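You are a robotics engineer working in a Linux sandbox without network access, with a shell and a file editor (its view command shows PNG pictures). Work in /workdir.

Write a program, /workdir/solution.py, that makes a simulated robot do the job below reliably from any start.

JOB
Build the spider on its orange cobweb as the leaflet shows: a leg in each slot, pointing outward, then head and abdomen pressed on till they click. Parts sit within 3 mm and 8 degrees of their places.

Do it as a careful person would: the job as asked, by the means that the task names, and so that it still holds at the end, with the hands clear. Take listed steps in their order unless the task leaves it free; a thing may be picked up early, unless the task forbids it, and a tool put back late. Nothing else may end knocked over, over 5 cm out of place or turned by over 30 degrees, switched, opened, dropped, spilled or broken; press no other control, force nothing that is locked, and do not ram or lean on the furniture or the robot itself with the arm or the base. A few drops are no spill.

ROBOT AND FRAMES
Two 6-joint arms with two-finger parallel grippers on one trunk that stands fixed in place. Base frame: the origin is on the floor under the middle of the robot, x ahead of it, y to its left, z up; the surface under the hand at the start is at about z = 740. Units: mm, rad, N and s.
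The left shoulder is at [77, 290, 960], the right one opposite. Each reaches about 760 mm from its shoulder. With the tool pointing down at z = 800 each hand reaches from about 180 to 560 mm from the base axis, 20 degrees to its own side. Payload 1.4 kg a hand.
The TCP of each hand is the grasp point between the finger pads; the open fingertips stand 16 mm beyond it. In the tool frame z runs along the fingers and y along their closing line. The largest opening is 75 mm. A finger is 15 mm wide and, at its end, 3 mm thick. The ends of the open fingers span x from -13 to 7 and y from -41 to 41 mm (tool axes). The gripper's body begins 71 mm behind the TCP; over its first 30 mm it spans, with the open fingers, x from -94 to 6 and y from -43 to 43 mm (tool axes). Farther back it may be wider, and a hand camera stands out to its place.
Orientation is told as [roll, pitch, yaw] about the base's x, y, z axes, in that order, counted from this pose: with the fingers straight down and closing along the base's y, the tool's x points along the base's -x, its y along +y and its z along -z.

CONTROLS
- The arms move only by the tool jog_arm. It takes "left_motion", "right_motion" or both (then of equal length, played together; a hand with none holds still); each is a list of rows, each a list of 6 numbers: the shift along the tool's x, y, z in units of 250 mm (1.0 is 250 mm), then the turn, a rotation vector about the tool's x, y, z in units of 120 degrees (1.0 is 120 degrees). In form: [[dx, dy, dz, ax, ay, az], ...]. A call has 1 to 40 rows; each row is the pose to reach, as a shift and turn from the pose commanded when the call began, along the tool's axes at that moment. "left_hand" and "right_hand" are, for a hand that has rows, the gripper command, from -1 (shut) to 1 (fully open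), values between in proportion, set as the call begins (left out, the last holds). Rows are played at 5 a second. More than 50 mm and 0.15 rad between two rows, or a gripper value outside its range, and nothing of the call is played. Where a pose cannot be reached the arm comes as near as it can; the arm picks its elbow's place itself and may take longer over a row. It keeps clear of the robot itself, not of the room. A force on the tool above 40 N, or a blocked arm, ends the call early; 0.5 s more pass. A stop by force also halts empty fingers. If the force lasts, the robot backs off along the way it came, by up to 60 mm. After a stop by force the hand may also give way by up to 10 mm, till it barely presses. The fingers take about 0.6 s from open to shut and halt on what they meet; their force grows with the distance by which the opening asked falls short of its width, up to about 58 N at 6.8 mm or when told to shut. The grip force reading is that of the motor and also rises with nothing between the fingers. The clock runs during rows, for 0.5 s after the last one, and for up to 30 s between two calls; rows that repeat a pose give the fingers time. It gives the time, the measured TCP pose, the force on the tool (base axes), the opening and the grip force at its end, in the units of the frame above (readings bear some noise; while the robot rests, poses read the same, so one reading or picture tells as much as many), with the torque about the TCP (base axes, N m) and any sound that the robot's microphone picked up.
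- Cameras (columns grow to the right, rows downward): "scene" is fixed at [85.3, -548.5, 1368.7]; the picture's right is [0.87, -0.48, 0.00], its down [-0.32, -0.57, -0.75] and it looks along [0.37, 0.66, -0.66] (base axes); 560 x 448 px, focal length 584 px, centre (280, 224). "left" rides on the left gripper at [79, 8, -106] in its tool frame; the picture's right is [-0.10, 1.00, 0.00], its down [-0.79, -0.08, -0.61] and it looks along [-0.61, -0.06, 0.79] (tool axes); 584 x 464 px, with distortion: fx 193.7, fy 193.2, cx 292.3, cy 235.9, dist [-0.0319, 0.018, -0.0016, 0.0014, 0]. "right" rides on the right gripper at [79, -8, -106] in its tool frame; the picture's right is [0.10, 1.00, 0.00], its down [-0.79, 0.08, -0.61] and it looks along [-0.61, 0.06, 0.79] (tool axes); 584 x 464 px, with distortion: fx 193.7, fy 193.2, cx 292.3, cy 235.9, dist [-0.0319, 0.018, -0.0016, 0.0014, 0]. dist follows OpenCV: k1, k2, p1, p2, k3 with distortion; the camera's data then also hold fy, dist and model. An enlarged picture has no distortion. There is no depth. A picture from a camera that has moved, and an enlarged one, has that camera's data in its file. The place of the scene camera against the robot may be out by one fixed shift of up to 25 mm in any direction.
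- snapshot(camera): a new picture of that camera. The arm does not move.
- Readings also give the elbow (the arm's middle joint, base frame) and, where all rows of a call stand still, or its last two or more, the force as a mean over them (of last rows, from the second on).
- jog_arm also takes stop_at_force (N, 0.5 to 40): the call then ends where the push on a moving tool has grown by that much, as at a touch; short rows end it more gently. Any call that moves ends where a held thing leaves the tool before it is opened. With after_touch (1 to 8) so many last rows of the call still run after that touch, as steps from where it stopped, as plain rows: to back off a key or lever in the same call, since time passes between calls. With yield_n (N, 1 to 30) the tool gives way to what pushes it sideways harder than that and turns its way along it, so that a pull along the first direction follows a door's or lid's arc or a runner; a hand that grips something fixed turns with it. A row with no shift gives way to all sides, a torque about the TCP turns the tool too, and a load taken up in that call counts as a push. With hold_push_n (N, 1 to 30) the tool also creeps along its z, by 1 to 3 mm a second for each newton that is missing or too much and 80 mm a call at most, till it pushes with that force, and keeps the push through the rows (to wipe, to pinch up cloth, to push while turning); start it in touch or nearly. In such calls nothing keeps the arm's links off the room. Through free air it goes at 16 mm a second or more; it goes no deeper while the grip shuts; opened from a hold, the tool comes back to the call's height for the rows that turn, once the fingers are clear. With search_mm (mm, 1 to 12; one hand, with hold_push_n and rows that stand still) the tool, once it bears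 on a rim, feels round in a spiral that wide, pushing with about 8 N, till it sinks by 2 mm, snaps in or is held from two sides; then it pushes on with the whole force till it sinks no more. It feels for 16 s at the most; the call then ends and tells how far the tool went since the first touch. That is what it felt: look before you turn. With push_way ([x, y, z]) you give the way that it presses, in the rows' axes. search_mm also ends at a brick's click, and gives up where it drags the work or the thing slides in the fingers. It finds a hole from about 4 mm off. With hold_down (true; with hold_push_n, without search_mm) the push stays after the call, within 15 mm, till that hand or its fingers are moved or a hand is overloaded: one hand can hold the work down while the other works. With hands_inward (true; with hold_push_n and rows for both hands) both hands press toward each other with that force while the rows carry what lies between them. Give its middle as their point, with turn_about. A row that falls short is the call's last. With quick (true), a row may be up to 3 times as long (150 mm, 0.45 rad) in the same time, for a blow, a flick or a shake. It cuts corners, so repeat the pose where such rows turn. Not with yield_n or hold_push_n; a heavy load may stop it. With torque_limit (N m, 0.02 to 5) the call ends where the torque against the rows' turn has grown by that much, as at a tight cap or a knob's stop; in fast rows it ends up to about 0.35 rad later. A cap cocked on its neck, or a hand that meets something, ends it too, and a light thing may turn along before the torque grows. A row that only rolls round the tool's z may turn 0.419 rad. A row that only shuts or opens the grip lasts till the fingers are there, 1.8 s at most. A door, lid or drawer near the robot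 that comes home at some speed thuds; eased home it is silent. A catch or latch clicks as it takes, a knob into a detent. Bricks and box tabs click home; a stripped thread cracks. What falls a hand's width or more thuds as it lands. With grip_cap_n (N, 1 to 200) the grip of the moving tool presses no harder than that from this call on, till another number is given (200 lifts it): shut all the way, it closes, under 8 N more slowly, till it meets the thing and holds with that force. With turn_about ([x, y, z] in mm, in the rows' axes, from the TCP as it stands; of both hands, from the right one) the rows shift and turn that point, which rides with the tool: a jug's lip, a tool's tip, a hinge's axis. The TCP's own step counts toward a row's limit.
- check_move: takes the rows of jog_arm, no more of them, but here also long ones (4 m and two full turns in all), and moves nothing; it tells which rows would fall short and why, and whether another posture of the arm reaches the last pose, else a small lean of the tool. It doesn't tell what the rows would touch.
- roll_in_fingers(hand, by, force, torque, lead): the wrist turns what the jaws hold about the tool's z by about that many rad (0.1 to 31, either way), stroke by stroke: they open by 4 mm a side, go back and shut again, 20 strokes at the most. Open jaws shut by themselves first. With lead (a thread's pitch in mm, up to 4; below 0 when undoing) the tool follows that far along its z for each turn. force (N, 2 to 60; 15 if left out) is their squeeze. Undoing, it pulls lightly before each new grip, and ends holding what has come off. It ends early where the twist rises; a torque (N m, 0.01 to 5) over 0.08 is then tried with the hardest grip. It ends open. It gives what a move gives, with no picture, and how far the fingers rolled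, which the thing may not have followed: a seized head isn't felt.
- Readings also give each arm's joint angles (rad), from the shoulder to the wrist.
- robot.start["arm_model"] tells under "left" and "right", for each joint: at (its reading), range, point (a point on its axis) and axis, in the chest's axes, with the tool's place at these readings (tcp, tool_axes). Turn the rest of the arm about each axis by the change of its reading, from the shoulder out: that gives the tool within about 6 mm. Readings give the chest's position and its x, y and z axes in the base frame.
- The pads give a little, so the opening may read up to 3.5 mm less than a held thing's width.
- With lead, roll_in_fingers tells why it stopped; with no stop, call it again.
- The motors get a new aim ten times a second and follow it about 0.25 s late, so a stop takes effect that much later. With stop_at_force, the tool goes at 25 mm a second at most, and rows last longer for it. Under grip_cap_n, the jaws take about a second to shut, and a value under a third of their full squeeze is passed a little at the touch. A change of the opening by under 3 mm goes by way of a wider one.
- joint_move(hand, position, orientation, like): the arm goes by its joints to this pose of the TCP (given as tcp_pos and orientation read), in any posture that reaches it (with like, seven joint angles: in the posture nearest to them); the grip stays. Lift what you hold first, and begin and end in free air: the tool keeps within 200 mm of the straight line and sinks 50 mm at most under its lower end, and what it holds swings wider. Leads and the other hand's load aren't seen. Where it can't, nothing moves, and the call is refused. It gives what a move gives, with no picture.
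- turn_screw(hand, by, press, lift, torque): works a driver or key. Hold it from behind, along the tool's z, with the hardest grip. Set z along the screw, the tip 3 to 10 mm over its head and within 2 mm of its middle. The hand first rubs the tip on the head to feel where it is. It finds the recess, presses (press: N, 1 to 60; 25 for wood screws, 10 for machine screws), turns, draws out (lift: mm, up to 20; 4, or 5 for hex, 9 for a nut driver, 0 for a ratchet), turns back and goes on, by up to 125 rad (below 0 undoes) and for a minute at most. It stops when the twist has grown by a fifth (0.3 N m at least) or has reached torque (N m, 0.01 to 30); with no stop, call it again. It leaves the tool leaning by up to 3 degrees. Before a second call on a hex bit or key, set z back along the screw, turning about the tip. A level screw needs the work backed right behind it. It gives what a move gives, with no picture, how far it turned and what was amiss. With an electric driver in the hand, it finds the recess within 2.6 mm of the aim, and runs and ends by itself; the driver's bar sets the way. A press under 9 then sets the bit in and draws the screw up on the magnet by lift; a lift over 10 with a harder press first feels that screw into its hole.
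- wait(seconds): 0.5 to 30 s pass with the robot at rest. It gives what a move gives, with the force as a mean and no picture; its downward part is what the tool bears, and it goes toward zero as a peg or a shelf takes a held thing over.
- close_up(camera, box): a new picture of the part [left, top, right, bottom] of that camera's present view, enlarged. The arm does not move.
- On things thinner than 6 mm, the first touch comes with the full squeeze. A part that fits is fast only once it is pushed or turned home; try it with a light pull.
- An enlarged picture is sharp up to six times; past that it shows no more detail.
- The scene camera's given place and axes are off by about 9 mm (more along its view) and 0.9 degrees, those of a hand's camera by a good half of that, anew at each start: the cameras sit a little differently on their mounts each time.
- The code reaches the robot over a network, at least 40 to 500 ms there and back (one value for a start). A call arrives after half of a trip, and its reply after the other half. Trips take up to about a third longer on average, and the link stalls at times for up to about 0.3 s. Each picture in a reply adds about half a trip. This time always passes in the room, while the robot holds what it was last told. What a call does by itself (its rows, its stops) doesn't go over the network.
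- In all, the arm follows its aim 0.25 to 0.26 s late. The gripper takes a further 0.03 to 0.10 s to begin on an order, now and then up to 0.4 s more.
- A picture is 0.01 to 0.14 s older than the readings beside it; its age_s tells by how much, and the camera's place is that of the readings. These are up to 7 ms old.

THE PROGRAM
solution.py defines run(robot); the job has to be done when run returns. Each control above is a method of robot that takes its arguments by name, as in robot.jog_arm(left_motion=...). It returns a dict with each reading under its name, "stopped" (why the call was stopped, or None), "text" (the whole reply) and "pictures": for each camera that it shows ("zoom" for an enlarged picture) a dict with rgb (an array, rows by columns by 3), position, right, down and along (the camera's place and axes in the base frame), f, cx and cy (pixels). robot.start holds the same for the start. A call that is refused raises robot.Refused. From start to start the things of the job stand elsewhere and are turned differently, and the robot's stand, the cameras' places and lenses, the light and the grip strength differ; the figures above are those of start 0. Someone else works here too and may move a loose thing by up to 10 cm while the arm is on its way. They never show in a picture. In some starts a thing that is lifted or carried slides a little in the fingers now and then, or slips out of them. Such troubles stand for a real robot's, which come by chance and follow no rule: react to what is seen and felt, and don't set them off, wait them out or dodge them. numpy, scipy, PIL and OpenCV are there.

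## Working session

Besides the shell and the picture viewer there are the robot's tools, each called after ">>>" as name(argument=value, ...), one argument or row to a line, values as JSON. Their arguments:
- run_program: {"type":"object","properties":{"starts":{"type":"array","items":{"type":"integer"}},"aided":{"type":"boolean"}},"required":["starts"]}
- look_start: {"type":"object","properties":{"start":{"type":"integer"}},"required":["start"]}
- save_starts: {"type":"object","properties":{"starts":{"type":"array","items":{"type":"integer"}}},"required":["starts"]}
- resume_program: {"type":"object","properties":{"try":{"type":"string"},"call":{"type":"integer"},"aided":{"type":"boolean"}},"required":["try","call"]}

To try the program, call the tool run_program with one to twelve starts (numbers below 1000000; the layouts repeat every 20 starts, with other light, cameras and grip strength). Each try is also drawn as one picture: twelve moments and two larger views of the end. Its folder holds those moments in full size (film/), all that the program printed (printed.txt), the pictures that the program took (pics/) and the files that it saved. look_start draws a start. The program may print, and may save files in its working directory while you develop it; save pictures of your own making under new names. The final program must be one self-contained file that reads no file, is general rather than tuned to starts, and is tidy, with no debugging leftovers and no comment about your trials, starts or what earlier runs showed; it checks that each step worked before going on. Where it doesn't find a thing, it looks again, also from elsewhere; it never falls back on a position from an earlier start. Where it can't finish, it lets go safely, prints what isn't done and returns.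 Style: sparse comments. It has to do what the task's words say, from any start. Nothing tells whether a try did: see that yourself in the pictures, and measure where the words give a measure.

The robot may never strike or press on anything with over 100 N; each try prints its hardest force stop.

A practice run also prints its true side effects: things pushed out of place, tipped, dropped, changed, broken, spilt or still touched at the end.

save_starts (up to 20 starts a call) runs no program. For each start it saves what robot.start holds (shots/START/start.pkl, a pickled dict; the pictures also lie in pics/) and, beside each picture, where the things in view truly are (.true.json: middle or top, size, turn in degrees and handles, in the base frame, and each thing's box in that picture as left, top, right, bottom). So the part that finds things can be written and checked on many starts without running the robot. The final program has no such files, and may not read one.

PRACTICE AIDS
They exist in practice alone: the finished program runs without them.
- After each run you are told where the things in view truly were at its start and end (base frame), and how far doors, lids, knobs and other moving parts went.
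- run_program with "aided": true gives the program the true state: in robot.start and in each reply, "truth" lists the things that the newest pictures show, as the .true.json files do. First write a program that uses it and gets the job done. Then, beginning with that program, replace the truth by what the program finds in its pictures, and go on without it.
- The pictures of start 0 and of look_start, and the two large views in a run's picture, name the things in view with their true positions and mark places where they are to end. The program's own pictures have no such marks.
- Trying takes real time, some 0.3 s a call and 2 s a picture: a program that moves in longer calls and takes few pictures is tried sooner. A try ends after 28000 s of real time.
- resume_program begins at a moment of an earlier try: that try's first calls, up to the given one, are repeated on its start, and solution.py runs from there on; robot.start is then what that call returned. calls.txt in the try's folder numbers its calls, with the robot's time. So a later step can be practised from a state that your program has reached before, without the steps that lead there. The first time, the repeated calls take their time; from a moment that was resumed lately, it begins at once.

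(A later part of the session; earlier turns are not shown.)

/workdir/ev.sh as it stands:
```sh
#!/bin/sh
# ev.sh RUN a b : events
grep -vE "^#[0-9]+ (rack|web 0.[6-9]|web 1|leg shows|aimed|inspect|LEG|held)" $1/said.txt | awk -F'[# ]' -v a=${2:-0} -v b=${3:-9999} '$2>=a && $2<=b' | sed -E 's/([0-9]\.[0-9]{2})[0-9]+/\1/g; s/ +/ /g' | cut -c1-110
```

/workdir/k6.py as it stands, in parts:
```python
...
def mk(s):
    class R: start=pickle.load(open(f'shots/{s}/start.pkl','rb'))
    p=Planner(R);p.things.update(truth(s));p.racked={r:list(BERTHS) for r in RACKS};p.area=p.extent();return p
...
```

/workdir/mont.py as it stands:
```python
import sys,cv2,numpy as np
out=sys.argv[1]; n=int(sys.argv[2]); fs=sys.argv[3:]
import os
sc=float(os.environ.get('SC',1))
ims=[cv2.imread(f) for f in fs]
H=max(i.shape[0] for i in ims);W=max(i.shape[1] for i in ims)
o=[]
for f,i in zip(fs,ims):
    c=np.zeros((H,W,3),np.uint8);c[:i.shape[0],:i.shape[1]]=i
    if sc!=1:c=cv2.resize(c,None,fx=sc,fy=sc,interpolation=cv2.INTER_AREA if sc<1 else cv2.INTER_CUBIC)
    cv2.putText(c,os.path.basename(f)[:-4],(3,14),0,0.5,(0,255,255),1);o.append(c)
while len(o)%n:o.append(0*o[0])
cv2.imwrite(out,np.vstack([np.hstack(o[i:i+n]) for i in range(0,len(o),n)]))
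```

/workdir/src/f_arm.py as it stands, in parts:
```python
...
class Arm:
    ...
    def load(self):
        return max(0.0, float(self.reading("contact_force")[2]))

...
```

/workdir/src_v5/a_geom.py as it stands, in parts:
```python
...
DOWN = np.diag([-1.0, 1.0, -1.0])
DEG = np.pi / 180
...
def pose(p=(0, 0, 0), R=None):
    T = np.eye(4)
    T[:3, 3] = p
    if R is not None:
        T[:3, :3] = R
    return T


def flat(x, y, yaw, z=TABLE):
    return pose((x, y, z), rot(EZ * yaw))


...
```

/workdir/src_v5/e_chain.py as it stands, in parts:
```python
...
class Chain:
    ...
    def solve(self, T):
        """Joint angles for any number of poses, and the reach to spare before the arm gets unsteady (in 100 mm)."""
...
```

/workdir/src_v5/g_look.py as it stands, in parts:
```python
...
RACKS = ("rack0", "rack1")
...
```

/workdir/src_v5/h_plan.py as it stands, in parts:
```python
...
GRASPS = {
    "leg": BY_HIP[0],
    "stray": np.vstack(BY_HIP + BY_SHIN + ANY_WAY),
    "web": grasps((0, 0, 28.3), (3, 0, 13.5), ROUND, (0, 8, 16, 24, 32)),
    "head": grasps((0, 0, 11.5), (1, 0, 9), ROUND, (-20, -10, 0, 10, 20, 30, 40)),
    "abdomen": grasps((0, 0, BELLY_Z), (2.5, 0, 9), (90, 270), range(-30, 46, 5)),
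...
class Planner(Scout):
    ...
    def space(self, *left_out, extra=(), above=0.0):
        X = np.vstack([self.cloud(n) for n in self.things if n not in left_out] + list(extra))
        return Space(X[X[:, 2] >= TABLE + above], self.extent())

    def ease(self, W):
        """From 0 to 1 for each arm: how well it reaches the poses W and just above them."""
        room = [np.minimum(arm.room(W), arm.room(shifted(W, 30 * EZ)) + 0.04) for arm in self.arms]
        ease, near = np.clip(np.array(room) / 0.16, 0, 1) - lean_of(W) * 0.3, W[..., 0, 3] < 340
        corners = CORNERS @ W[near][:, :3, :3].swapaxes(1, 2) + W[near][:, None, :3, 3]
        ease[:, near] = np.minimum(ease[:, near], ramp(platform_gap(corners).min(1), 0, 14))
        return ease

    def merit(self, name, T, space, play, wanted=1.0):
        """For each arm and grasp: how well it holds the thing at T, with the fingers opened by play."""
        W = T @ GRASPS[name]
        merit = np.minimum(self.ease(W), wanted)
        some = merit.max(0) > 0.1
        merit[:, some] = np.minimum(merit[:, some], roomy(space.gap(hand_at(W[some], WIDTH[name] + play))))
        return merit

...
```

>>> run_program(
  starts=[69,70,71,72,73,74,75,76,77,78,79,80],
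)

```text
start 69: the program ran to its end; ended at 565 s after 276 calls; force stops 0; side effects: none; picture: runs/033_start69/film.png
truly, at the start (base frame, mm): cobweb stand middle [490.0, -26.0, 760.0], turned -86.0 degrees; spider leg middle [438.0, 154.0, 772.0], turned 90.0 degrees; spider leg middle [480.0, 154.0, 772.0], turned 90.0 degrees; spider leg middle [522.0, 154.0, 772.0], turned 90.0 degrees; spider leg middle [564.0, 154.0, 772.0], turned 90.0 degrees; spider leg middle [438.0, -190.0, 772.0], turned -90.0 degrees; spider leg middle [480.0, -190.0, 772.0], turned -90.0 degrees; spider leg middle [522.0, -190.0, 772.0], turned -90.0 degrees; spider leg middle [564.0, -190.0, 772.0], turned -90.0 degrees; spider head middle [332.0, 80.0, 753.0], turned -114.0 degrees; spider abdomen middle [320.0, -13.0, 761.0], turned -134.0 degrees; pelvis middle [366.0, -458.0, 753.0], turned -80.0 degrees; ribcage middle [371.0, -358.0, 765.0], turned -98.0 degrees; grinning skull middle [452.0, -428.0, 773.0], turned -105.0 degrees; backbone middle [451.0, -338.0, 758.0], turned -70.0 degrees; graveyard plinth middle [501.0, -593.0, 771.0], turned -90.0 degrees
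truly, at the end (base frame, mm): cobweb stand middle [409.0, -19.0, 760.0], turned -100.0 degrees; spider leg middle [361.0, -47.0, 776.0], turned -151.0 degrees; spider leg middle [455.0, 11.0, 776.0], turned 34.0 degrees; spider leg middle [383.0, -68.0, 776.0], turned -118.0 degrees; spider leg middle [431.0, 31.0, 776.0], turned 65.0 degrees; spider leg middle [374.0, 23.0, 776.0], turned 129.0 degrees; spider leg middle [402.0, 35.0, 776.0], turned 97.0 degrees; spider leg middle [441.0, -64.0, 776.0], turned -54.0 degrees; spider leg middle [413.0, -74.0, 776.0], turned -85.0 degrees; spider head middle [409.0, -19.0, 785.0], turned -99.0 degrees; spider abdomen middle [475.0, -32.0, 777.0], turned -101.0 degrees; ribcage middle [371.0, -358.0, 765.0], turned -98.0 degrees; pelvis middle [366.0, -458.0, 753.0], turned -80.0 degrees; grinning skull middle [452.0, -428.0, 773.0], turned -105.0 degrees; backbone middle [451.0, -338.0, 758.0], turned -70.0 degrees; leg bone middle [564.0, -369.0, 767.0], turned 180.0 degrees
[]
calls 276 pics 89 cpu 38

start 70: the program ran to its end; ended at 553 s after 272 calls; force stops 0; side effects: none; picture: runs/033_start70/film.png
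truly, at the start (base frame, mm): cobweb stand middle [527.0, -19.0, 760.0], turned 13.0 degrees; spider leg middle [438.0, 154.0, 772.0], turned 90.0 degrees; spider leg middle [480.0, 154.0, 772.0], turned 90.0 degrees; spider leg middle [522.0, 154.0, 772.0], turned 90.0 degrees; spider leg middle [564.0, 154.0, 772.0], turned 90.0 degrees; spider leg middle [438.0, -190.0, 772.0], turned -90.0 degrees; spider leg middle [480.0, -190.0, 772.0], turned -90.0 degrees; spider leg middle [522.0, -190.0, 772.0], turned -90.0 degrees; spider leg middle [564.0, -190.0, 772.0], turned -90.0 degrees; spider head middle [350.0, -29.0, 753.0], turned -42.0 degrees; spider abdomen middle [348.0, -205.0, 761.0], turned 21.0 degrees; ribcage middle [371.0, -358.0, 765.0], turned -98.0 degrees; backbone middle [451.0, -338.0, 758.0], turned -70.0 degrees; leg bone middle [564.0, -331.0, 767.0], turned 180.0 degrees; grinning skull middle [452.0, -428.0, 773.0], turned -105.0 degrees; leg bone middle [564.0, -369.0, 767.0], turned 180.0 degrees
truly, at the end (base frame, mm): cobweb stand middle [477.0, 3.0, 760.0], turned 72.0 degrees; spider leg middle [481.0, 58.0, 776.0], turned 86.0 degrees; spider leg middle [509.0, 47.0, 776.0], turned 54.0 degrees; spider leg middle [427.0, -21.0, 776.0], turned -154.0 degrees; spider leg middle [447.0, -43.0, 776.0], turned -123.0 degrees; spider leg middle [477.0, -52.0, 776.0], turned -90.0 degrees; spider leg middle [451.0, 52.0, 776.0], turned 118.0 degrees; spider leg middle [527.0, 24.0, 776.0], turned 22.0 degrees; spider leg middle [505.0, -44.0, 776.0], turned -59.0 degrees; spider head middle [477.0, 3.0, 785.0], turned 71.0 degrees; spider abdomen middle [413.0, 24.0, 777.0], turned 72.0 degrees; ribcage middle [371.0, -358.0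, 765.0], turned -98.0 degrees; pelvis middle [366.0, -458.0, 753.0], turned -80.0 degrees; grinning skull middle [452.0, -428.0, 773.0], turned -105.0 degrees; backbone middle [451.0, -338.0, 758.0], turned -70.0 degrees; leg bone middle [564.0, -369.0, 767.0], turned 180.0 degrees
Setback: the head stands otherwise than charted
Setback: the head stands otherwise than charted
Setback: the abdomen is not where it was
[]
calls 272 pics 90 cpu 40

start 71: the program ran to its end; ended at 629 s after 302 calls; force stops 0; side effects: none; picture: runs/033_start71/film.png
truly, at the start (base frame, mm): cobweb stand middle [490.0, 49.0, 760.0], turned -92.0 degrees; spider leg middle [438.0, 204.0, 772.0], turned 90.0 degrees; spider leg middle [480.0, 204.0, 772.0], turned 90.0 degrees; spider leg middle [522.0, 204.0, 772.0], turned 90.0 degrees; spider leg middle [564.0, 204.0, 772.0], turned 90.0 degrees; spider leg middle [438.0, -140.0, 772.0], turned -90.0 degrees; spider leg middle [480.0, -140.0, 772.0], turned -90.0 degrees; spider leg middle [522.0, -140.0, 772.0], turned -90.0 degrees; spider leg middle [564.0, -140.0, 772.0], turned -90.0 degrees; spider head middle [332.0, 225.0, 753.0], turned 127.0 degrees; spider abdomen middle [313.0, -113.0, 761.0], turned -118.0 degrees; pelvis middle [366.0, -408.0, 753.0], turned -80.0 degrees; ribcage middle [371.0, -308.0, 765.0], turned -98.0 degrees; grinning skull middle [452.0, -378.0, 773.0], turned -105.0 degrees; graveyard plinth middle [501.0, -543.0, 771.0], turned -90.0 degrees; arm bone middle [565.0, -395.0, 768.0], turned 180.0 degrees
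truly, at the end (base frame, mm): cobweb stand middle [465.0, 19.0, 760.0], turned -78.0 degrees; spider leg middle [460.0, -35.0, 776.0], turned -95.0 degrees; spider leg middle [432.0, -24.0, 776.0], turned -128.0 degrees; spider leg middle [495.0, 65.0, 776.0], turned 56.0 degrees; spider leg middle [466.0, 74.0, 776.0], turned 89.0 degrees; spider leg middle [512.0, -9.0, 776.0], turned -31.0 degrees; spider leg middle [417.0, 45.0, 776.0], turned 152.0 degrees; spider leg middle [438.0, 67.0, 776.0], turned 120.0 degrees; spider leg middle [490.0, -30.0, 776.0], turned -63.0 degrees; spider head middle [465.0, 19.0, 785.0], turned -78.0 degrees; spider abdomen middle [531.0, 34.0, 777.0], turned -77.0 degrees; pelvis middle [366.0, -408.0, 753.0], turned -80.0 degrees; ribcage middle [371.0, -308.0, 765.0], turned -98.0 degrees; grinning skull middle [452.0, -378.0, 773.0], turned -105.0 degrees; backbone middle [451.0, -288.0, 758.0], turned -70.0 degrees; graveyard plinth middle [501.0, -543.0, 771.0], turned -90.0 degrees
Setback: the head is not where it was
[]
calls 302 pics 95 cpu 35

start 72: the program ran to its end; ended at 476 s after 259 calls; force stops 0; side effects: none; picture: runs/033_start72/film.png
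truly, at the start (base frame, mm): cobweb stand middle [370.0, 23.0, 760.0], turned -91.0 degrees; spider leg middle [288.0, 204.0, 772.0], turned 90.0 degrees; spider leg middle [330.0, 204.0, 772.0], turned 90.0 degrees; spider leg middle [372.0, 204.0, 772.0], turned 90.0 degrees; spider leg middle [414.0, 204.0, 772.0], turned 90.0 degrees; spider leg middle [288.0, -140.0, 772.0], turned -90.0 degrees; spider leg middle [330.0, -140.0, 772.0], turned -90.0 degrees; spider leg middle [372.0, -140.0, 772.0], turned -90.0 degrees; spider leg middle [414.0, -140.0, 772.0], turned -90.0 degrees; spider head middle [481.0, 189.0, 753.0], turned -124.0 degrees; spider abdomen middle [498.0, -206.0, 761.0], turned -17.0 degrees; leg bone middle [414.0, -281.0, 767.0], turned 180.0 degrees; backbone middle [301.0, -288.0, 758.0], turned -70.0 degrees; leg bone middle [414.0, -319.0, 767.0], turned 180.0 degrees; ribcage middle [221.0, -308.0, 765.0], turned -98.0 degrees; arm bone middle [415.0, -357.0, 768.0], turned 180.0 degrees
truly, at the end (base frame, mm): cobweb stand middle [372.0, 24.0, 760.0], turned -91.0 degrees; spider leg middle [411.0, -15.0, 776.0], turned -45.0 degrees; spider leg middle [384.0, -30.0, 776.0], turned -77.0 degrees; spider leg middle [354.0, -28.0, 776.0], turned -109.0 degrees; spider leg middle [329.0, -11.0, 776.0], turned -141.0 degrees; spider leg middle [386.0, 77.0, 776.0], turned 75.0 degrees; spider leg middle [412.0, 61.0, 776.0], turned 43.0 degrees; spider leg middle [331.0, 60.0, 776.0], turned 139.0 degrees; spider leg middle [356.0, 77.0, 776.0], turned 106.0 degrees; spider head middle [372.0, 24.0, 785.0], turned -92.0 degrees; spider abdomen middle [439.0, 23.0, 777.0], turned -90.0 degrees; grinning skull middle [302.0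, -378.0, 773.0], turned -105.0 degrees; ribcage middle [221.0, -308.0, 765.0], turned -98.0 degrees; pelvis middle [216.0, -408.0, 753.0], turned -80.0 degrees; backbone middle [301.0, -288.0, 758.0], turned -70.0 degrees; leg bone middle [414.0, -319.0, 767.0], turned 180.0 degrees
[]
calls 259 pics 87 cpu 34

start 73: the program ran to its end; ended at 580 s after 265 calls; force stops 0; side effects: none; picture: runs/033_start73/film.png
truly, at the start (base frame, mm): cobweb stand middle [481.0, -24.0, 760.0], turned -97.0 degrees; spider leg middle [438.0, 154.0, 772.0], turned 90.0 degrees; spider leg middle [480.0, 154.0, 772.0], turned 90.0 degrees; spider leg middle [522.0, 154.0, 772.0], turned 90.0 degrees; spider leg middle [564.0, 154.0, 772.0], turned 90.0 degrees; spider leg middle [438.0, -190.0, 772.0], turned -90.0 degrees; spider leg middle [480.0, -190.0, 772.0], turned -90.0 degrees; spider leg middle [522.0, -190.0, 772.0], turned -90.0 degrees; spider leg middle [564.0, -190.0, 772.0], turned -90.0 degrees; spider head middle [316.0, 47.0, 753.0], turned 72.0 degrees; spider abdomen middle [366.0, -187.0, 761.0], turned -110.0 degrees; pelvis middle [366.0, -458.0, 753.0], turned -80.0 degrees; ribcage middle [371.0, -358.0, 765.0], turned -98.0 degrees; grinning skull middle [452.0, -428.0, 773.0], turned -105.0 degrees; backbone middle [451.0, -338.0, 758.0], turned -70.0 degrees; graveyard plinth middle [501.0, -593.0, 771.0], turned -90.0 degrees
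truly, at the end (base frame, mm): cobweb stand middle [442.0, -6.0, 760.0], turned -97.0 degrees; spider leg middle [419.0, -56.0, 776.0], turned -114.0 degrees; spider leg middle [486.0, 27.0, 776.0], turned 37.0 degrees; spider leg middle [396.0, -36.0, 776.0], turned -146.0 degrees; spider leg middle [461.0, 45.0, 776.0], turned 70.0 degrees; spider leg middle [405.0, 34.0, 776.0], turned 133.0 degrees; spider leg middle [432.0, 48.0, 776.0], turned 101.0 degrees; spider leg middle [477.0, -49.0, 776.0], turned -51.0 degrees; spider leg middle [449.0, -60.0, 776.0], turned -82.0 degrees; spider head middle [442.0, -6.0, 785.0], turned -97.0 degrees; spider abdomen middle [509.0, -14.0, 777.0], turned -97.0 degrees; ribcage middle [371.0, -358.0, 765.0], turned -98.0 degrees; pelvis middle [366.0, -458.0, 753.0], turned -80.0 degrees; grinning skull middle [452.0, -428.0, 773.0], turned -105.0 degrees; backbone middle [451.0, -338.0, 758.0], turned -70.0 degrees; leg bone middle [564.0, -369.0, 767.0], turned 180.0 degrees
[]
calls 265 pics 87 cpu 35

start 74: the program ran to its end; ended at 576 s after 251 calls; force stops 0; side effects: none; picture: runs/033_start74/film.png
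truly, at the start (base frame, mm): cobweb stand middle [501.0, 50.0, 760.0], turned -89.0 degrees; spider leg middle [438.0, 204.0, 772.0], turned 90.0 degrees; spider leg middle [480.0, 204.0, 772.0], turned 90.0 degrees; spider leg middle [522.0, 204.0, 772.0], turned 90.0 degrees; spider leg middle [564.0, 204.0, 772.0], turned 90.0 degrees; spider leg middle [438.0, -140.0, 772.0], turned -90.0 degrees; spider leg middle [480.0, -140.0, 772.0], turned -90.0 degrees; spider leg middle [522.0, -140.0, 772.0], turned -90.0 degrees; spider leg middle [564.0, -140.0, 772.0], turned -90.0 degrees; spider head middle [363.0, 136.0, 753.0], turned -90.0 degrees; spider abdomen middle [319.0, -60.0, 761.0], turned -101.0 degrees; pelvis middle [366.0, -408.0, 753.0], turned -80.0 degrees; ribcage middle [371.0, -308.0, 765.0], turned -98.0 degrees; grinning skull middle [452.0, -378.0, 773.0], turned -105.0 degrees; backbone middle [451.0, -288.0, 758.0], turned -70.0 degrees; graveyard plinth middle [501.0, -543.0, 771.0], turned -90.0 degrees
truly, at the end (base frame, mm): cobweb stand middle [448.0, 28.0, 760.0], turned -1.0 degrees; spider leg middle [486.0, 67.0, 776.0], turned 46.0 degrees; spider leg middle [396.0, 12.0, 776.0], turned -163.0 degrees; spider leg middle [502.0, 41.0, 776.0], turned 14.0 degrees; spider leg middle [412.0, -13.0, 776.0], turned -132.0 degrees; spider leg middle [500.0, 11.0, 776.0], turned -18.0 degrees; spider leg middle [411.0, 68.0, 776.0], turned 133.0 degrees; spider leg middle [483.0, -14.0, 776.0], turned -51.0 degrees; spider leg middle [395.0, 42.0, 776.0], turned 165.0 degrees; spider head middle [448.0, 28.0, 785.0], turned -1.0 degrees; spider abdomen middle [449.0, 95.0, 777.0], turned 0.0 degrees; pelvis middle [366.0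, -408.0, 753.0], turned -80.0 degrees; ribcage middle [371.0, -308.0, 765.0], turned -98.0 degrees; grinning skull middle [452.0, -378.0, 773.0], turned -105.0 degrees; backbone middle [451.0, -288.0, 758.0], turned -70.0 degrees; graveyard plinth middle [501.0, -543.0, 771.0], turned -90.0 degrees
[]
calls 251 pics 83 cpu 37

start 75: the program ran to its end; ended at 491 s after 269 calls; force stops 0; side effects: none; picture: runs/033_start75/film.png
truly, at the start (base frame, mm): cobweb stand middle [476.0, -7.0, 760.0], turned -87.0 degrees; spider leg middle [438.0, 154.0, 772.0], turned 90.0 degrees; spider leg middle [480.0, 154.0, 772.0], turned 90.0 degrees; spider leg middle [522.0, 154.0, 772.0], turned 90.0 degrees; spider leg middle [564.0, 154.0, 772.0], turned 90.0 degrees; spider leg middle [438.0, -190.0, 772.0], turned -90.0 degrees; spider leg middle [480.0, -190.0, 772.0], turned -90.0 degrees; spider leg middle [522.0, -190.0, 772.0], turned -90.0 degrees; spider leg middle [564.0, -190.0, 772.0], turned -90.0 degrees; spider head middle [291.0, 86.0, 753.0], turned 9.0 degrees; spider abdomen middle [318.0, -40.0, 761.0], turned 169.0 degrees; ribcage middle [371.0, -358.0, 765.0], turned -98.0 degrees; backbone middle [451.0, -338.0, 758.0], turned -70.0 degrees; grinning skull middle [452.0, -428.0, 773.0], turned -105.0 degrees; leg bone middle [564.0, -331.0, 767.0], turned 180.0 degrees; pelvis middle [366.0, -458.0, 753.0], turned -80.0 degrees
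truly, at the end (base frame, mm): cobweb stand middle [450.0, -5.0, 760.0], turned -87.0 degrees; spider leg middle [487.0, 34.0, 776.0], turned 47.0 degrees; spider leg middle [409.0, -42.0, 776.0], turned -137.0 degrees; spider leg middle [435.0, -58.0, 776.0], turned -105.0 degrees; spider leg middle [460.0, 48.0, 776.0], turned 78.0 degrees; spider leg middle [406.0, 28.0, 776.0], turned 142.0 degrees; spider leg middle [430.0, 46.0, 776.0], turned 110.0 degrees; spider leg middle [491.0, -41.0, 776.0], turned -41.0 degrees; spider leg middle [465.0, -58.0, 776.0], turned -74.0 degrees; spider head middle [450.0, -5.0, 785.0], turned -87.0 degrees; spider abdomen middle [516.0, -2.0, 777.0], turned -87.0 degrees; ribcage middle [371.0, -358.0, 765.0], turned -98.0 degrees; pelvis middle [366.0, -458.0, 753.0], turned -80.0 degrees; grinning skull middle [452.0, -428.0, 773.0], turned -105.0 degrees; backbone middle [451.0, -338.0, 758.0], turned -70.0 degrees; leg bone middle [564.0, -369.0, 767.0], turned 180.0 degrees
[]
calls 269 pics 87 cpu 34

start 76: the program ran to its end; ended at 618 s after 256 calls; force stops 0; side effects: none; picture: runs/033_start76/film.png
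truly, at the start (base frame, mm): cobweb stand middle [526.0, 36.0, 760.0], turned 10.0 degrees; spider leg middle [388.0, 204.0, 772.0], turned 90.0 degrees; spider leg middle [430.0, 204.0, 772.0], turned 90.0 degrees; spider leg middle [472.0, 204.0, 772.0], turned 90.0 degrees; spider leg middle [514.0, 204.0, 772.0], turned 90.0 degrees; spider leg middle [388.0, -140.0, 772.0], turned -90.0 degrees; spider leg middle [430.0, -140.0, 772.0], turned -90.0 degrees; spider leg middle [472.0, -140.0, 772.0], turned -90.0 degrees; spider leg middle [514.0, -140.0, 772.0], turned -90.0 degrees; spider head middle [342.0, 85.0, 753.0], turned 58.0 degrees; spider abdomen middle [283.0, -119.0, 761.0], turned 1.0 degrees; pelvis middle [316.0, -408.0, 753.0], turned -80.0 degrees; grinning skull middle [402.0, -378.0, 773.0], turned -105.0 degrees; ribcage middle [321.0, -308.0, 765.0], turned -98.0 degrees; graveyard plinth middle [451.0, -543.0, 771.0], turned -90.0 degrees; backbone middle [401.0, -288.0, 758.0], turned -70.0 degrees
truly, at the end (base frame, mm): cobweb stand middle [448.0, 15.0, 760.0], turned 100.0 degrees; spider leg middle [455.0, 69.0, 776.0], turned 83.0 degrees; spider leg middle [483.0, 57.0, 776.0], turned 50.0 degrees; spider leg middle [416.0, -29.0, 776.0], turned -126.0 degrees; spider leg middle [444.0, -40.0, 776.0], turned -94.0 degrees; spider leg middle [495.0, -13.0, 776.0], turned -30.0 degrees; spider leg middle [402.0, 45.0, 776.0], turned 146.0 degrees; spider leg middle [473.0, -34.0, 776.0], turned -62.0 degrees; spider leg middle [425.0, 65.0, 776.0], turned 115.0 degrees; spider head middle [448.0, 15.0, 785.0], turned 100.0 degrees; spider abdomen middle [382.0, 3.0, 777.0], turned 100.0 degrees; ribcage middle [321.0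, -308.0, 765.0], turned -98.0 degrees; pelvis middle [316.0, -408.0, 753.0], turned -80.0 degrees; grinning skull middle [402.0, -378.0, 773.0], turned -105.0 degrees; backbone middle [401.0, -288.0, 758.0], turned -70.0 degrees; leg bone middle [514.0, -319.0, 767.0], turned 180.0 degrees
Setback: the abdomen is not where it was
[]
calls 256 pics 86 cpu 52

start 77: the program ran to its end; ended at 592 s after 275 calls; force stops 0; side effects: none; picture: runs/033_start77/film.png
truly, at the start (base frame, mm): cobweb stand middle [388.0, 0.0, 760.0], turned -90.0 degrees; spider leg middle [338.0, 154.0, 772.0], turned 90.0 degrees; spider leg middle [380.0, 154.0, 772.0], turned 90.0 degrees; spider leg middle [422.0, 154.0, 772.0], turned 90.0 degrees; spider leg middle [464.0, 154.0, 772.0], turned 90.0 degrees; spider leg middle [338.0, -190.0, 772.0], turned -90.0 degrees; spider leg middle [380.0, -190.0, 772.0], turned -90.0 degrees; spider leg middle [422.0, -190.0, 772.0], turned -90.0 degrees; spider leg middle [464.0, -190.0, 772.0], turned -90.0 degrees; spider head middle [232.0, 93.0, 753.0], turned -40.0 degrees; spider abdomen middle [525.0, -197.0, 761.0], turned 156.0 degrees; backbone middle [351.0, -338.0, 758.0], turned -70.0 degrees; ribcage middle [271.0, -358.0, 765.0], turned -98.0 degrees; leg bone middle [464.0, -331.0, 767.0], turned 180.0 degrees; leg bone middle [464.0, -369.0, 767.0], turned 180.0 degrees; grinning skull middle [352.0, -428.0, 773.0], turned -105.0 degrees
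truly, at the end (base frame, mm): cobweb stand middle [388.0, -1.0, 760.0], turned -89.0 degrees; spider leg middle [427.0, 38.0, 776.0], turned 45.0 degrees; spider leg middle [401.0, 52.0, 776.0], turned 77.0 degrees; spider leg middle [347.0, -37.0, 776.0], turned -139.0 degrees; spider leg middle [372.0, -54.0, 776.0], turned -106.0 degrees; spider leg middle [402.0, -54.0, 776.0], turned -75.0 degrees; spider leg middle [345.0, 32.0, 776.0], turned 143.0 degrees; spider leg middle [371.0, 51.0, 776.0], turned 109.0 degrees; spider leg middle [428.0, -38.0, 776.0], turned -43.0 degrees; spider head middle [388.0, -1.0, 785.0], turned -89.0 degrees; spider abdomen middle [455.0, 0.0, 777.0], turned -88.0 degrees; ribcage middle [271.0, -358.0, 765.0], turned -98.0 degrees; grinning skull middle [352.0, -428.0, 773.0], turned -105.0 degrees; pelvis middle [266.0, -458.0, 753.0], turned -80.0 degrees; backbone middle [351.0, -338.0, 758.0], turned -70.0 degrees; leg bone middle [464.0, -369.0, 767.0], turned 180.0 degrees
[]
calls 275 pics 88 cpu 36

start 78: the program ran to its end; ended at 486 s after 252 calls; force stops 0; side effects: none; picture: runs/033_start78/film.png
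truly, at the start (base frame, mm): cobweb stand middle [444.0, 23.0, 760.0], turned -101.0 degrees; spider leg middle [338.0, 204.0, 772.0], turned 90.0 degrees; spider leg middle [380.0, 204.0, 772.0], turned 90.0 degrees; spider leg middle [422.0, 204.0, 772.0], turned 90.0 degrees; spider leg middle [464.0, 204.0, 772.0], turned 90.0 degrees; spider leg middle [338.0, -140.0, 772.0], turned -90.0 degrees; spider leg middle [380.0, -140.0, 772.0], turned -90.0 degrees; spider leg middle [422.0, -140.0, 772.0], turned -90.0 degrees; spider leg middle [464.0, -140.0, 772.0], turned -90.0 degrees; spider head middle [257.0, -135.0, 753.0], turned 89.0 degrees; spider abdomen middle [276.0, -4.0, 761.0], turned -135.0 degrees; backbone middle [351.0, -288.0, 758.0], turned -70.0 degrees; ribcage middle [271.0, -308.0, 765.0], turned -98.0 degrees; leg bone middle [464.0, -281.0, 767.0], turned 180.0 degrees; leg bone middle [464.0, -319.0, 767.0], turned -180.0 degrees; grinning skull middle [352.0, -378.0, 773.0], turned -105.0 degrees
truly, at the end (base frame, mm): cobweb stand middle [444.0, 23.0, 760.0], turned -101.0 degrees; spider leg middle [437.0, 78.0, 776.0], turned 97.0 degrees; spider leg middle [417.0, -25.0, 776.0], turned -119.0 degrees; spider leg middle [396.0, -4.0, 776.0], turned -150.0 degrees; spider leg middle [490.0, 53.0, 776.0], turned 33.0 degrees; spider leg middle [446.0, -31.0, 776.0], turned -88.0 degrees; spider leg middle [467.0, 73.0, 776.0], turned 65.0 degrees; spider leg middle [475.0, -22.0, 776.0], turned -55.0 degrees; spider leg middle [410.0, 66.0, 776.0], turned 128.0 degrees; spider head middle [444.0, 23.0, 785.0], turned -101.0 degrees; spider abdomen middle [510.0, 10.0, 777.0], turned -101.0 degrees; pelvis middle [266.0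, -408.0, 753.0], turned -80.0 degrees; ribcage middle [271.0, -308.0, 765.0], turned -98.0 degrees; grinning skull middle [352.0, -378.0, 773.0], turned -105.0 degrees; backbone middle [351.0, -288.0, 758.0], turned -70.0 degrees; leg bone middle [464.0, -319.0, 767.0], turned -180.0 degrees
[]
calls 252 pics 85 cpu 32

start 79: the program ran to its end; ended at 599 s after 314 calls; force stops 0; side effects: none; picture: runs/033_start79/film.png
truly, at the start (base frame, mm): cobweb stand middle [453.0, 34.0, 760.0], turned -93.0 degrees; spider leg middle [388.0, 204.0, 772.0], turned 90.0 degrees; spider leg middle [430.0, 204.0, 772.0], turned 90.0 degrees; spider leg middle [472.0, 204.0, 772.0], turned 90.0 degrees; spider leg middle [514.0, 204.0, 772.0], turned 90.0 degrees; spider leg middle [388.0, -140.0, 772.0], turned -90.0 degrees; spider leg middle [430.0, -140.0, 772.0], turned -90.0 degrees; spider leg middle [472.0, -140.0, 772.0], turned -90.0 degrees; spider leg middle [514.0, -140.0, 772.0], turned -90.0 degrees; spider head middle [259.0, 57.0, 753.0], turned -28.0 degrees; spider abdomen middle [319.0, -181.0, 761.0], turned -54.0 degrees; pelvis middle [316.0, -408.0, 753.0], turned -80.0 degrees; grinning skull middle [402.0, -378.0, 773.0], turned -105.0 degrees; ribcage middle [321.0, -308.0, 765.0], turned -98.0 degrees; graveyard plinth middle [451.0, -543.0, 771.0], turned -90.0 degrees; backbone middle [401.0, -288.0, 758.0], turned -70.0 degrees
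truly, at the end (base frame, mm): cobweb stand middle [459.0, 52.0, 760.0], turned -89.0 degrees; spider leg middle [443.0, 0.0, 776.0], turned -107.0 degrees; spider leg middle [417.0, 16.0, 776.0], turned -139.0 degrees; spider leg middle [498.0, 91.0, 776.0], turned 45.0 degrees; spider leg middle [471.0, 106.0, 776.0], turned 77.0 degrees; spider leg middle [499.0, 15.0, 776.0], turned -43.0 degrees; spider leg middle [473.0, -1.0, 776.0], turned -76.0 degrees; spider leg middle [416.0, 87.0, 776.0], turned 141.0 degrees; spider leg middle [441.0, 104.0, 776.0], turned 109.0 degrees; spider head middle [458.0, 52.0, 786.0], turned -89.0 degrees; spider abdomen middle [526.0, 54.0, 777.0], turned -89.0 degrees; pelvis middle [316.0, -408.0, 753.0], turned -80.0 degrees; ribcage middle [321.0, -308.0, 765.0], turned -98.0 degrees; grinning skull middle [402.0, -378.0, 773.0], turned -105.0 degrees; backbone middle [401.0, -288.0, 758.0], turned -70.0 degrees; leg bone middle [514.0, -319.0, 767.0], turned 180.0 degrees
Setback: the grip on the web reads 0 mm
Setback: the right arm fell short: out of reach
Setback: the web is not where it was
Setback: the right arm fell short: out of reach
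[]
calls 314 pics 99 cpu 37

start 80: the program ran to its end; ended at 654 s after 277 calls; force stops 0; side effects: none; picture: runs/033_start80/film.png
truly, at the start (base frame, mm): cobweb stand middle [388.0, -3.0, 760.0], turned -93.0 degrees; spider leg middle [338.0, 154.0, 772.0], turned 90.0 degrees; spider leg middle [380.0, 154.0, 772.0], turned 90.0 degrees; spider leg middle [422.0, 154.0, 772.0], turned 90.0 degrees; spider leg middle [464.0, 154.0, 772.0], turned 90.0 degrees; spider leg middle [338.0, -190.0, 772.0], turned -90.0 degrees; spider leg middle [380.0, -190.0, 772.0], turned -90.0 degrees; spider leg middle [422.0, -190.0, 772.0], turned -90.0 degrees; spider leg middle [464.0, -190.0, 772.0], turned -90.0 degrees; spider head middle [263.0, 145.0, 753.0], turned 0.0 degrees; spider abdomen middle [223.0, -85.0, 761.0], turned 91.0 degrees; backbone middle [351.0, -338.0, 758.0], turned -70.0 degrees; ribcage middle [271.0, -358.0, 765.0], turned -98.0 degrees; leg bone middle [464.0, -331.0, 767.0], turned 180.0 degrees; leg bone middle [464.0, -369.0, 767.0], turned 180.0 degrees; grinning skull middle [352.0, -428.0, 773.0], turned -105.0 degrees
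truly, at the end (base frame, mm): cobweb stand middle [386.0, -4.0, 760.0], turned -93.0 degrees; spider leg middle [428.0, 32.0, 776.0], turned 41.0 degrees; spider leg middle [343.0, -36.0, 776.0], turned -143.0 degrees; spider leg middle [367.0, -55.0, 776.0], turned -111.0 degrees; spider leg middle [397.0, -58.0, 776.0], turned -79.0 degrees; spider leg middle [373.0, 50.0, 776.0], turned 104.0 degrees; spider leg middle [347.0, 34.0, 776.0], turned 136.0 degrees; spider leg middle [403.0, 49.0, 776.0], turned 72.0 degrees; spider leg middle [423.0, -44.0, 776.0], turned -48.0 degrees; spider head middle [387.0, -4.0, 785.0], turned -93.0 degrees; spider abdomen middle [220.0, -36.0, 761.0], turned 169.0 degrees; ribcage middle [271.0, -358.0, 765.0], turned -98.0 degrees; grinning skull middle [352.0, -428.0, 773.0], turned -105.0 degrees; pelvis middle [266.0, -458.0, 753.0], turned -80.0 degrees; backbone middle [351.0, -338.0, 758.0], turned -70.0 degrees; leg bone middle [464.0, -369.0, 767.0], turned 180.0 degrees
Setback: the abdomen is not where it was
Setback: found no free place for the abdomen
Setback: found no free place for the abdomen
Setback: found no free place for the abdomen
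Setback: found no free place for the abdomen
Setback: found no free place for the abdomen
Setback: found no free place for the abdomen
Setback: found no free place for the abdomen
Setback: found no free place for the abdomen
Setback: found no free place for the abdomen
Setback: found no free place for the abdomen
Setback: found no free place for the abdomen
Setback: found no free place for the abdomen
Setback: found no free place for the abdomen
Setback: found no free place for the abdomen
Setback: found no free place for the abdomen
Setback: found no free place for the abdomen
Setback: found no free place for the abdomen
Setback: found no free place for the abdomen
['abdomen']
calls 277 pics 105 cpu 91
```

```bash
cd /workdir && ./ev.sh runs/033_start80 215 300 | head -30; echo; ./ev.sh runs/033_start79 0 75 | head -40; ./ev.sh runs/033_start79 225 320 | head -40; echo; ./ev.sh runs/033_start70 20 70 | head -30
```

```text
#219 DOWN [-0.04 0.1 0.9 0.1 0.1 -0.03] [1.8 1.3 8. ] False
#231 PART head right 0.66 30
#234 head 0.81 122 [-6.09 -4.24 1.77 0.69 0.78 -2.4 ]
#238 in hand 0.79 83 [ 1.68 -0.42 -0.37 -0.28 -0.56 -0.33] 45.7
#240 in hand 0.68 72 [ 0.31 -0.14 0.25 -0.11 0.01 0.45] 45.7
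#247 DOWN [-0.43 -0.56 5.83 0.1 0.3 0.15] [-0.5 -1.1 6.5] False
#248 MORE 2.68 13.7
#249 PRESS 18 [-2.82 -0.5 -1.75 -0.01 0.87 -0.12] [-5.9 -6.5 19.9] True
#253 CHECK 0.76 [ 0.21 0.22 1.44 0.33 -0.25 0.23]
#253 CARRY abdomen right (222.3 -84.6 0.0 y90.9 t0.0) (261.3 -127.1 0.0 y170.9 t0.0) 10
#256 abdomen 0.92 165 [-2.62 1.39 -1.09 0.63 0.24 0.01]
#260 in hand 0.88 138 [ 0.06 0.61 -0.05 0.31 -0.02 -0.03] 47.9
#263 set down (261.7 -126.6 -1.2 y170.8 t0.1) 8.2 47.9
#267 abdomen 0.78 139 [-0.31 0.12 -0.42 1.31 -0.2 0.27]
#267 PART abdomen left 0.95 10
#271 abdomen 0.00 0 [0. 0. 0. 0. 0. 0.]
#271 TROUBLE the abdomen is not where it was 
#276 TROUBLE found no free place for the abdomen 
#276 TROUBLE found no free place for the abdomen 
#276 TROUBLE found no free place for the abdomen 
#276 TROUBLE found no free place for the abdomen 
#276 TROUBLE found no free place for the abdomen 
#276 TROUBLE found no free place for the abdomen 
#276 TROUBLE found no free place for the abdomen 
#276 TROUBLE found no free place for the abdomen 
#276 TROUBLE found no free place for the abdomen 
#276 TROUBLE found no free place for the abdomen 
#276 TROUBLE found no free place for the abdomen 
#276 TROUBLE found no free place for the abdomen 
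#276 TROUBLE found no free place for the abdomen 

#23 web(444.4 36.7 0.0 y-92.6 t0.0) rack0(440.3 175.9 0.0 y90.4 t0.0) rack1(442.5 -107.5 0.0 y-89.6 t0.0) head
#23 CARRY web left (444.4 36.7 0.0 y-92.6 t0.0) (424.4 36.7 0.0 y-77.6 t0.0) 0
#28 TROUBLE the grip on the web reads 0 mm 
#34 CARRY web left (503.5 41.2 0.0 y-90.9 t0.0) (423.5 21.2 0.0 y-90.9 t0.0) 0
#42 set down (423.0 22.0 -1.2 y-91.2 t0.2) 6.1 32.8
#54 INTO web 0
#57 in hand 0.90 71 [0.25 0.01 0.12 0.01 0.01 0.02] 7.1
#64 DOWN [-0.07 -0.22 -0.24 0.24 -0.01 -0.01] [0.2 0.9 6.3] False
#75 INTO web 1
#228 DOWN [-1.93 2.03 5.91 0.28 0.51 -0.01] [-2. -1.7 6.5] False
#229 MORE 2.63 12.8
#230 PRESS 18 [-17.4 11.78 -1.84 2.5 4.56 0.89] [-3.6 -4.3 18.5] False
#231 PRESS 24 [-28.14 18.95 -3.75 4.16 7.26 1.27] [-2.2 -3.7 20.9] True
#234 TROUBLE the right arm fell short: out of reach 
#235 CARRY abdomen right (307.2 -184.9 0.0 y-54.3 t0.0) (293.7 -142.0 0.0 y-34.3 t0.0) 5
#238 abdomen 0.86 155 [-3.32 5.7 -2.25 -0.07 -0.44 1.48]
#242 in hand 0.79 107 [-0.04 -1.16 1.41 -0.01 0.31 0.64] 48.3
#246 set down (293.9 -142.8 -0.8 y-34.8 t0.4) 6.3 48.3
#250 abdomen 0.87 157 [-0.94 1.03 -0.79 0.24 -0.01 -1.22]
#250 PART abdomen right 0.49 20
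#253 abdomen 0.86 136 [ 0.74 -0.33 -1.14 -0. -0.24 0.33]
#257 in hand 0.75 102 [ 0.27 -1.3 0.93 0.17 -0.24 0.13] 48.2
#259 in hand 0.76 104 [ 0.1 -0.67 0.35 -0.12 -0.14 -0.22] 48.2
#260 TROUBLE the web is not where it was 
#267 in hand 0.70 96 [ 0.08 -0.95 0.46 -0.29 -0.13 0.45] 48.2
#271 TROUBLE the right arm fell short: out of reach 
#272 ASIDE abdomen (293.8 -52.0 0.0 y-148.6 t0.0) False
#275 set down (294.8 -50.3 0.1 y-148.7 t0.7) 4.0 48.2
#278 PART abdomen left 0.92 15
#282 abdomen 0.70 111 [-0.6 1.1 -0.72 0.35 -0.42 -0.66]
#286 in hand 0.83 115 [-0.01 -0.99 1.43 0.24 0.06 -0.21] 48.3
#288 in hand 0.70 97 [ 0.17 -0.32 0.25 0.01 -0.17 -0.09] 48.3
#296 DOWN [ 0.44 0.39 7.84 -0.07 -0.09 -0.06] [-4.6 2.7 5.4] False
#297 MORE 6.54 12.6
#304 DOWN [ 0.8 0.59 8.8 0.5 -0.08 0.16] [ 0.5 -0.5 6.1] False
#305 MORE 7.01 13.3
#309 DOWN [ 0.04 -0.65 -0.53 -0.01 0.45 0.09] [-8.1 5.2 3.8] True
#313 CHECK 0.90 [ 0.2 0.97 -1.59 0.18 -0.07 0.26]

#23 web(519.9 -8.4 0.0 y14.9 t0.0) rack0(486.0 133.7 0.0 y91.8 t0.0) rack1(496.1 -150.9 0.0 y-88.3 t0.0) head(
#23 CARRY web left (519.9 -8.4 0.0 y14.9 t0.0) (459.9 11.6 0.0 y74.9 t0.0) 24
#31 set down (458.3 12.6 -1.2 y74.5 t0.4) 4.6 32.8
#43 INTO web 0
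#45 in hand 0.84 66 [ 0.2 -0.03 0.1 0.02 0. 0.02] 7.0
#51 DOWN [-0.89 0.02 -0.34 0.1 -0.07 0.05] [-6.2 -2.9 4.6] False
#62 INTO web 1
#64 in hand 0.58 38 [-0.31 1.85 0.09 -0.03 -0.02 -0. ] 7.0
#70 DOWN [-1.46 -0.51 -0.42 -0.12 0.27 0.16] [1.7 0.2 6.7] False
```

```bash
cd /workdir && cat > w22.py <<'EOF'
from k6 import *
st,log=pickle.load(open('runs/033_start79/log.pkl','rb'))
p=mk(19);a=p.arms[1]
for k in list(range(225,234))+[269,270]:
    c,ar,o=log[k]
    if c!='jog_arm': continue
    T=pose(o['right_tcp_pos'],Rotation.from_euler("xyz",o['right_orientation']).as_matrix()@DOWN)
    q,r=a.chain.solve(T);print(k+1,o['right_tcp_pos'],q,'reach %.2f'%r,np.array(o['right_joint angles']),{x:y for x,y in ar.items() if 'motion' not in x and 'way' not in x})
print(a.chain.range.T)
p=mk(0);p.filled=list(range(8));p.racked={r:[] for r in RACKS};del p.things['head'];p.fitted=['head']
T=flat(220,-36,169*DEG);p.things['abdomen']=T
print(p.merit('abdomen',T,p.space('abdomen'),16).max(1),p.ease(T@GRASPS['abdomen']).max(1))
EOF
python3 w22.py; SC=0.8 python3 mont.py m1.png 2 $(python3 replay.py pic runs/033_start80 275 276)
```

```text
227 [430.9, 24.4, 812.6] [ 0.62  0.63  1.59  0.26 -0.42 -0.53] reach 1.50 [ 0.62  0.63  0.    1.83  0.02  1.15 -0.53] {}
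228 [433.0, 25.6, 805.6] [ 0.62  0.65  1.59  0.24 -0.43 -0.53] reach 1.49 [ 0.62  0.65  0.    1.83 -0.    1.14 -0.53] {'hold_push_n': 4}
229 [438.1, 32.9, 802.6] [ 0.62  0.67  1.59  0.17 -0.45 -0.53] reach 1.49 [ 0.62  0.68  0.    1.83 -0.07  1.12 -0.53] {'hold_push_n': 12}
230 [442.7, 38.8, 798.6] [ 0.62  0.7   1.59  0.12 -0.46 -0.52] reach 1.49 [ 0.62  0.7   0.    1.83 -0.12  1.11 -0.52] {'hold_push_n': 18}
231 [449.4, 48.2, 796.9] [ 0.62  0.73  1.59  0.03 -0.48 -0.51] reach 1.49 [ 0.62  0.73  0.    1.83 -0.21  1.09 -0.51] {'hold_push_n': 24}
232 [455.6, 57.5, 799.4] [ 0.62  0.75  1.58 -0.05 -0.51 -0.49] reach 1.49 [ 0.62  0.75  0.    1.83 -0.29  1.06 -0.49] {}
233 [456.4, 58.5, 802.1] [ 0.61  0.75  1.58 -0.05 -0.52 -0.49] reach 1.48 [ 0.61  0.75  0.    1.82 -0.29  1.05 -0.49] {'right_hand': 0.40266666666666673}
234 [449.7, 49.1, 831.1] [ 0.6   0.64  1.62  0.03 -0.53 -0.5 ] reach 1.55 [ 0.61  0.64  0.    1.86 -0.21  1.04 -0.5 ] {}
271 [529.7, 68.2, 822.9] [0.67 1.34 0.08 1.28 0.19 0.62] reach -0.05 [0.68 1.34 0.   0.32 1.04 1.76 0.62] {}
[[-2.   -1.54 -1.   -1.3  -1.54 -2.06]
 [ 2.    2.06  2.81  1.78  1.54  2.06]]
[0.08 0.  ] [0.33 0.66]
```

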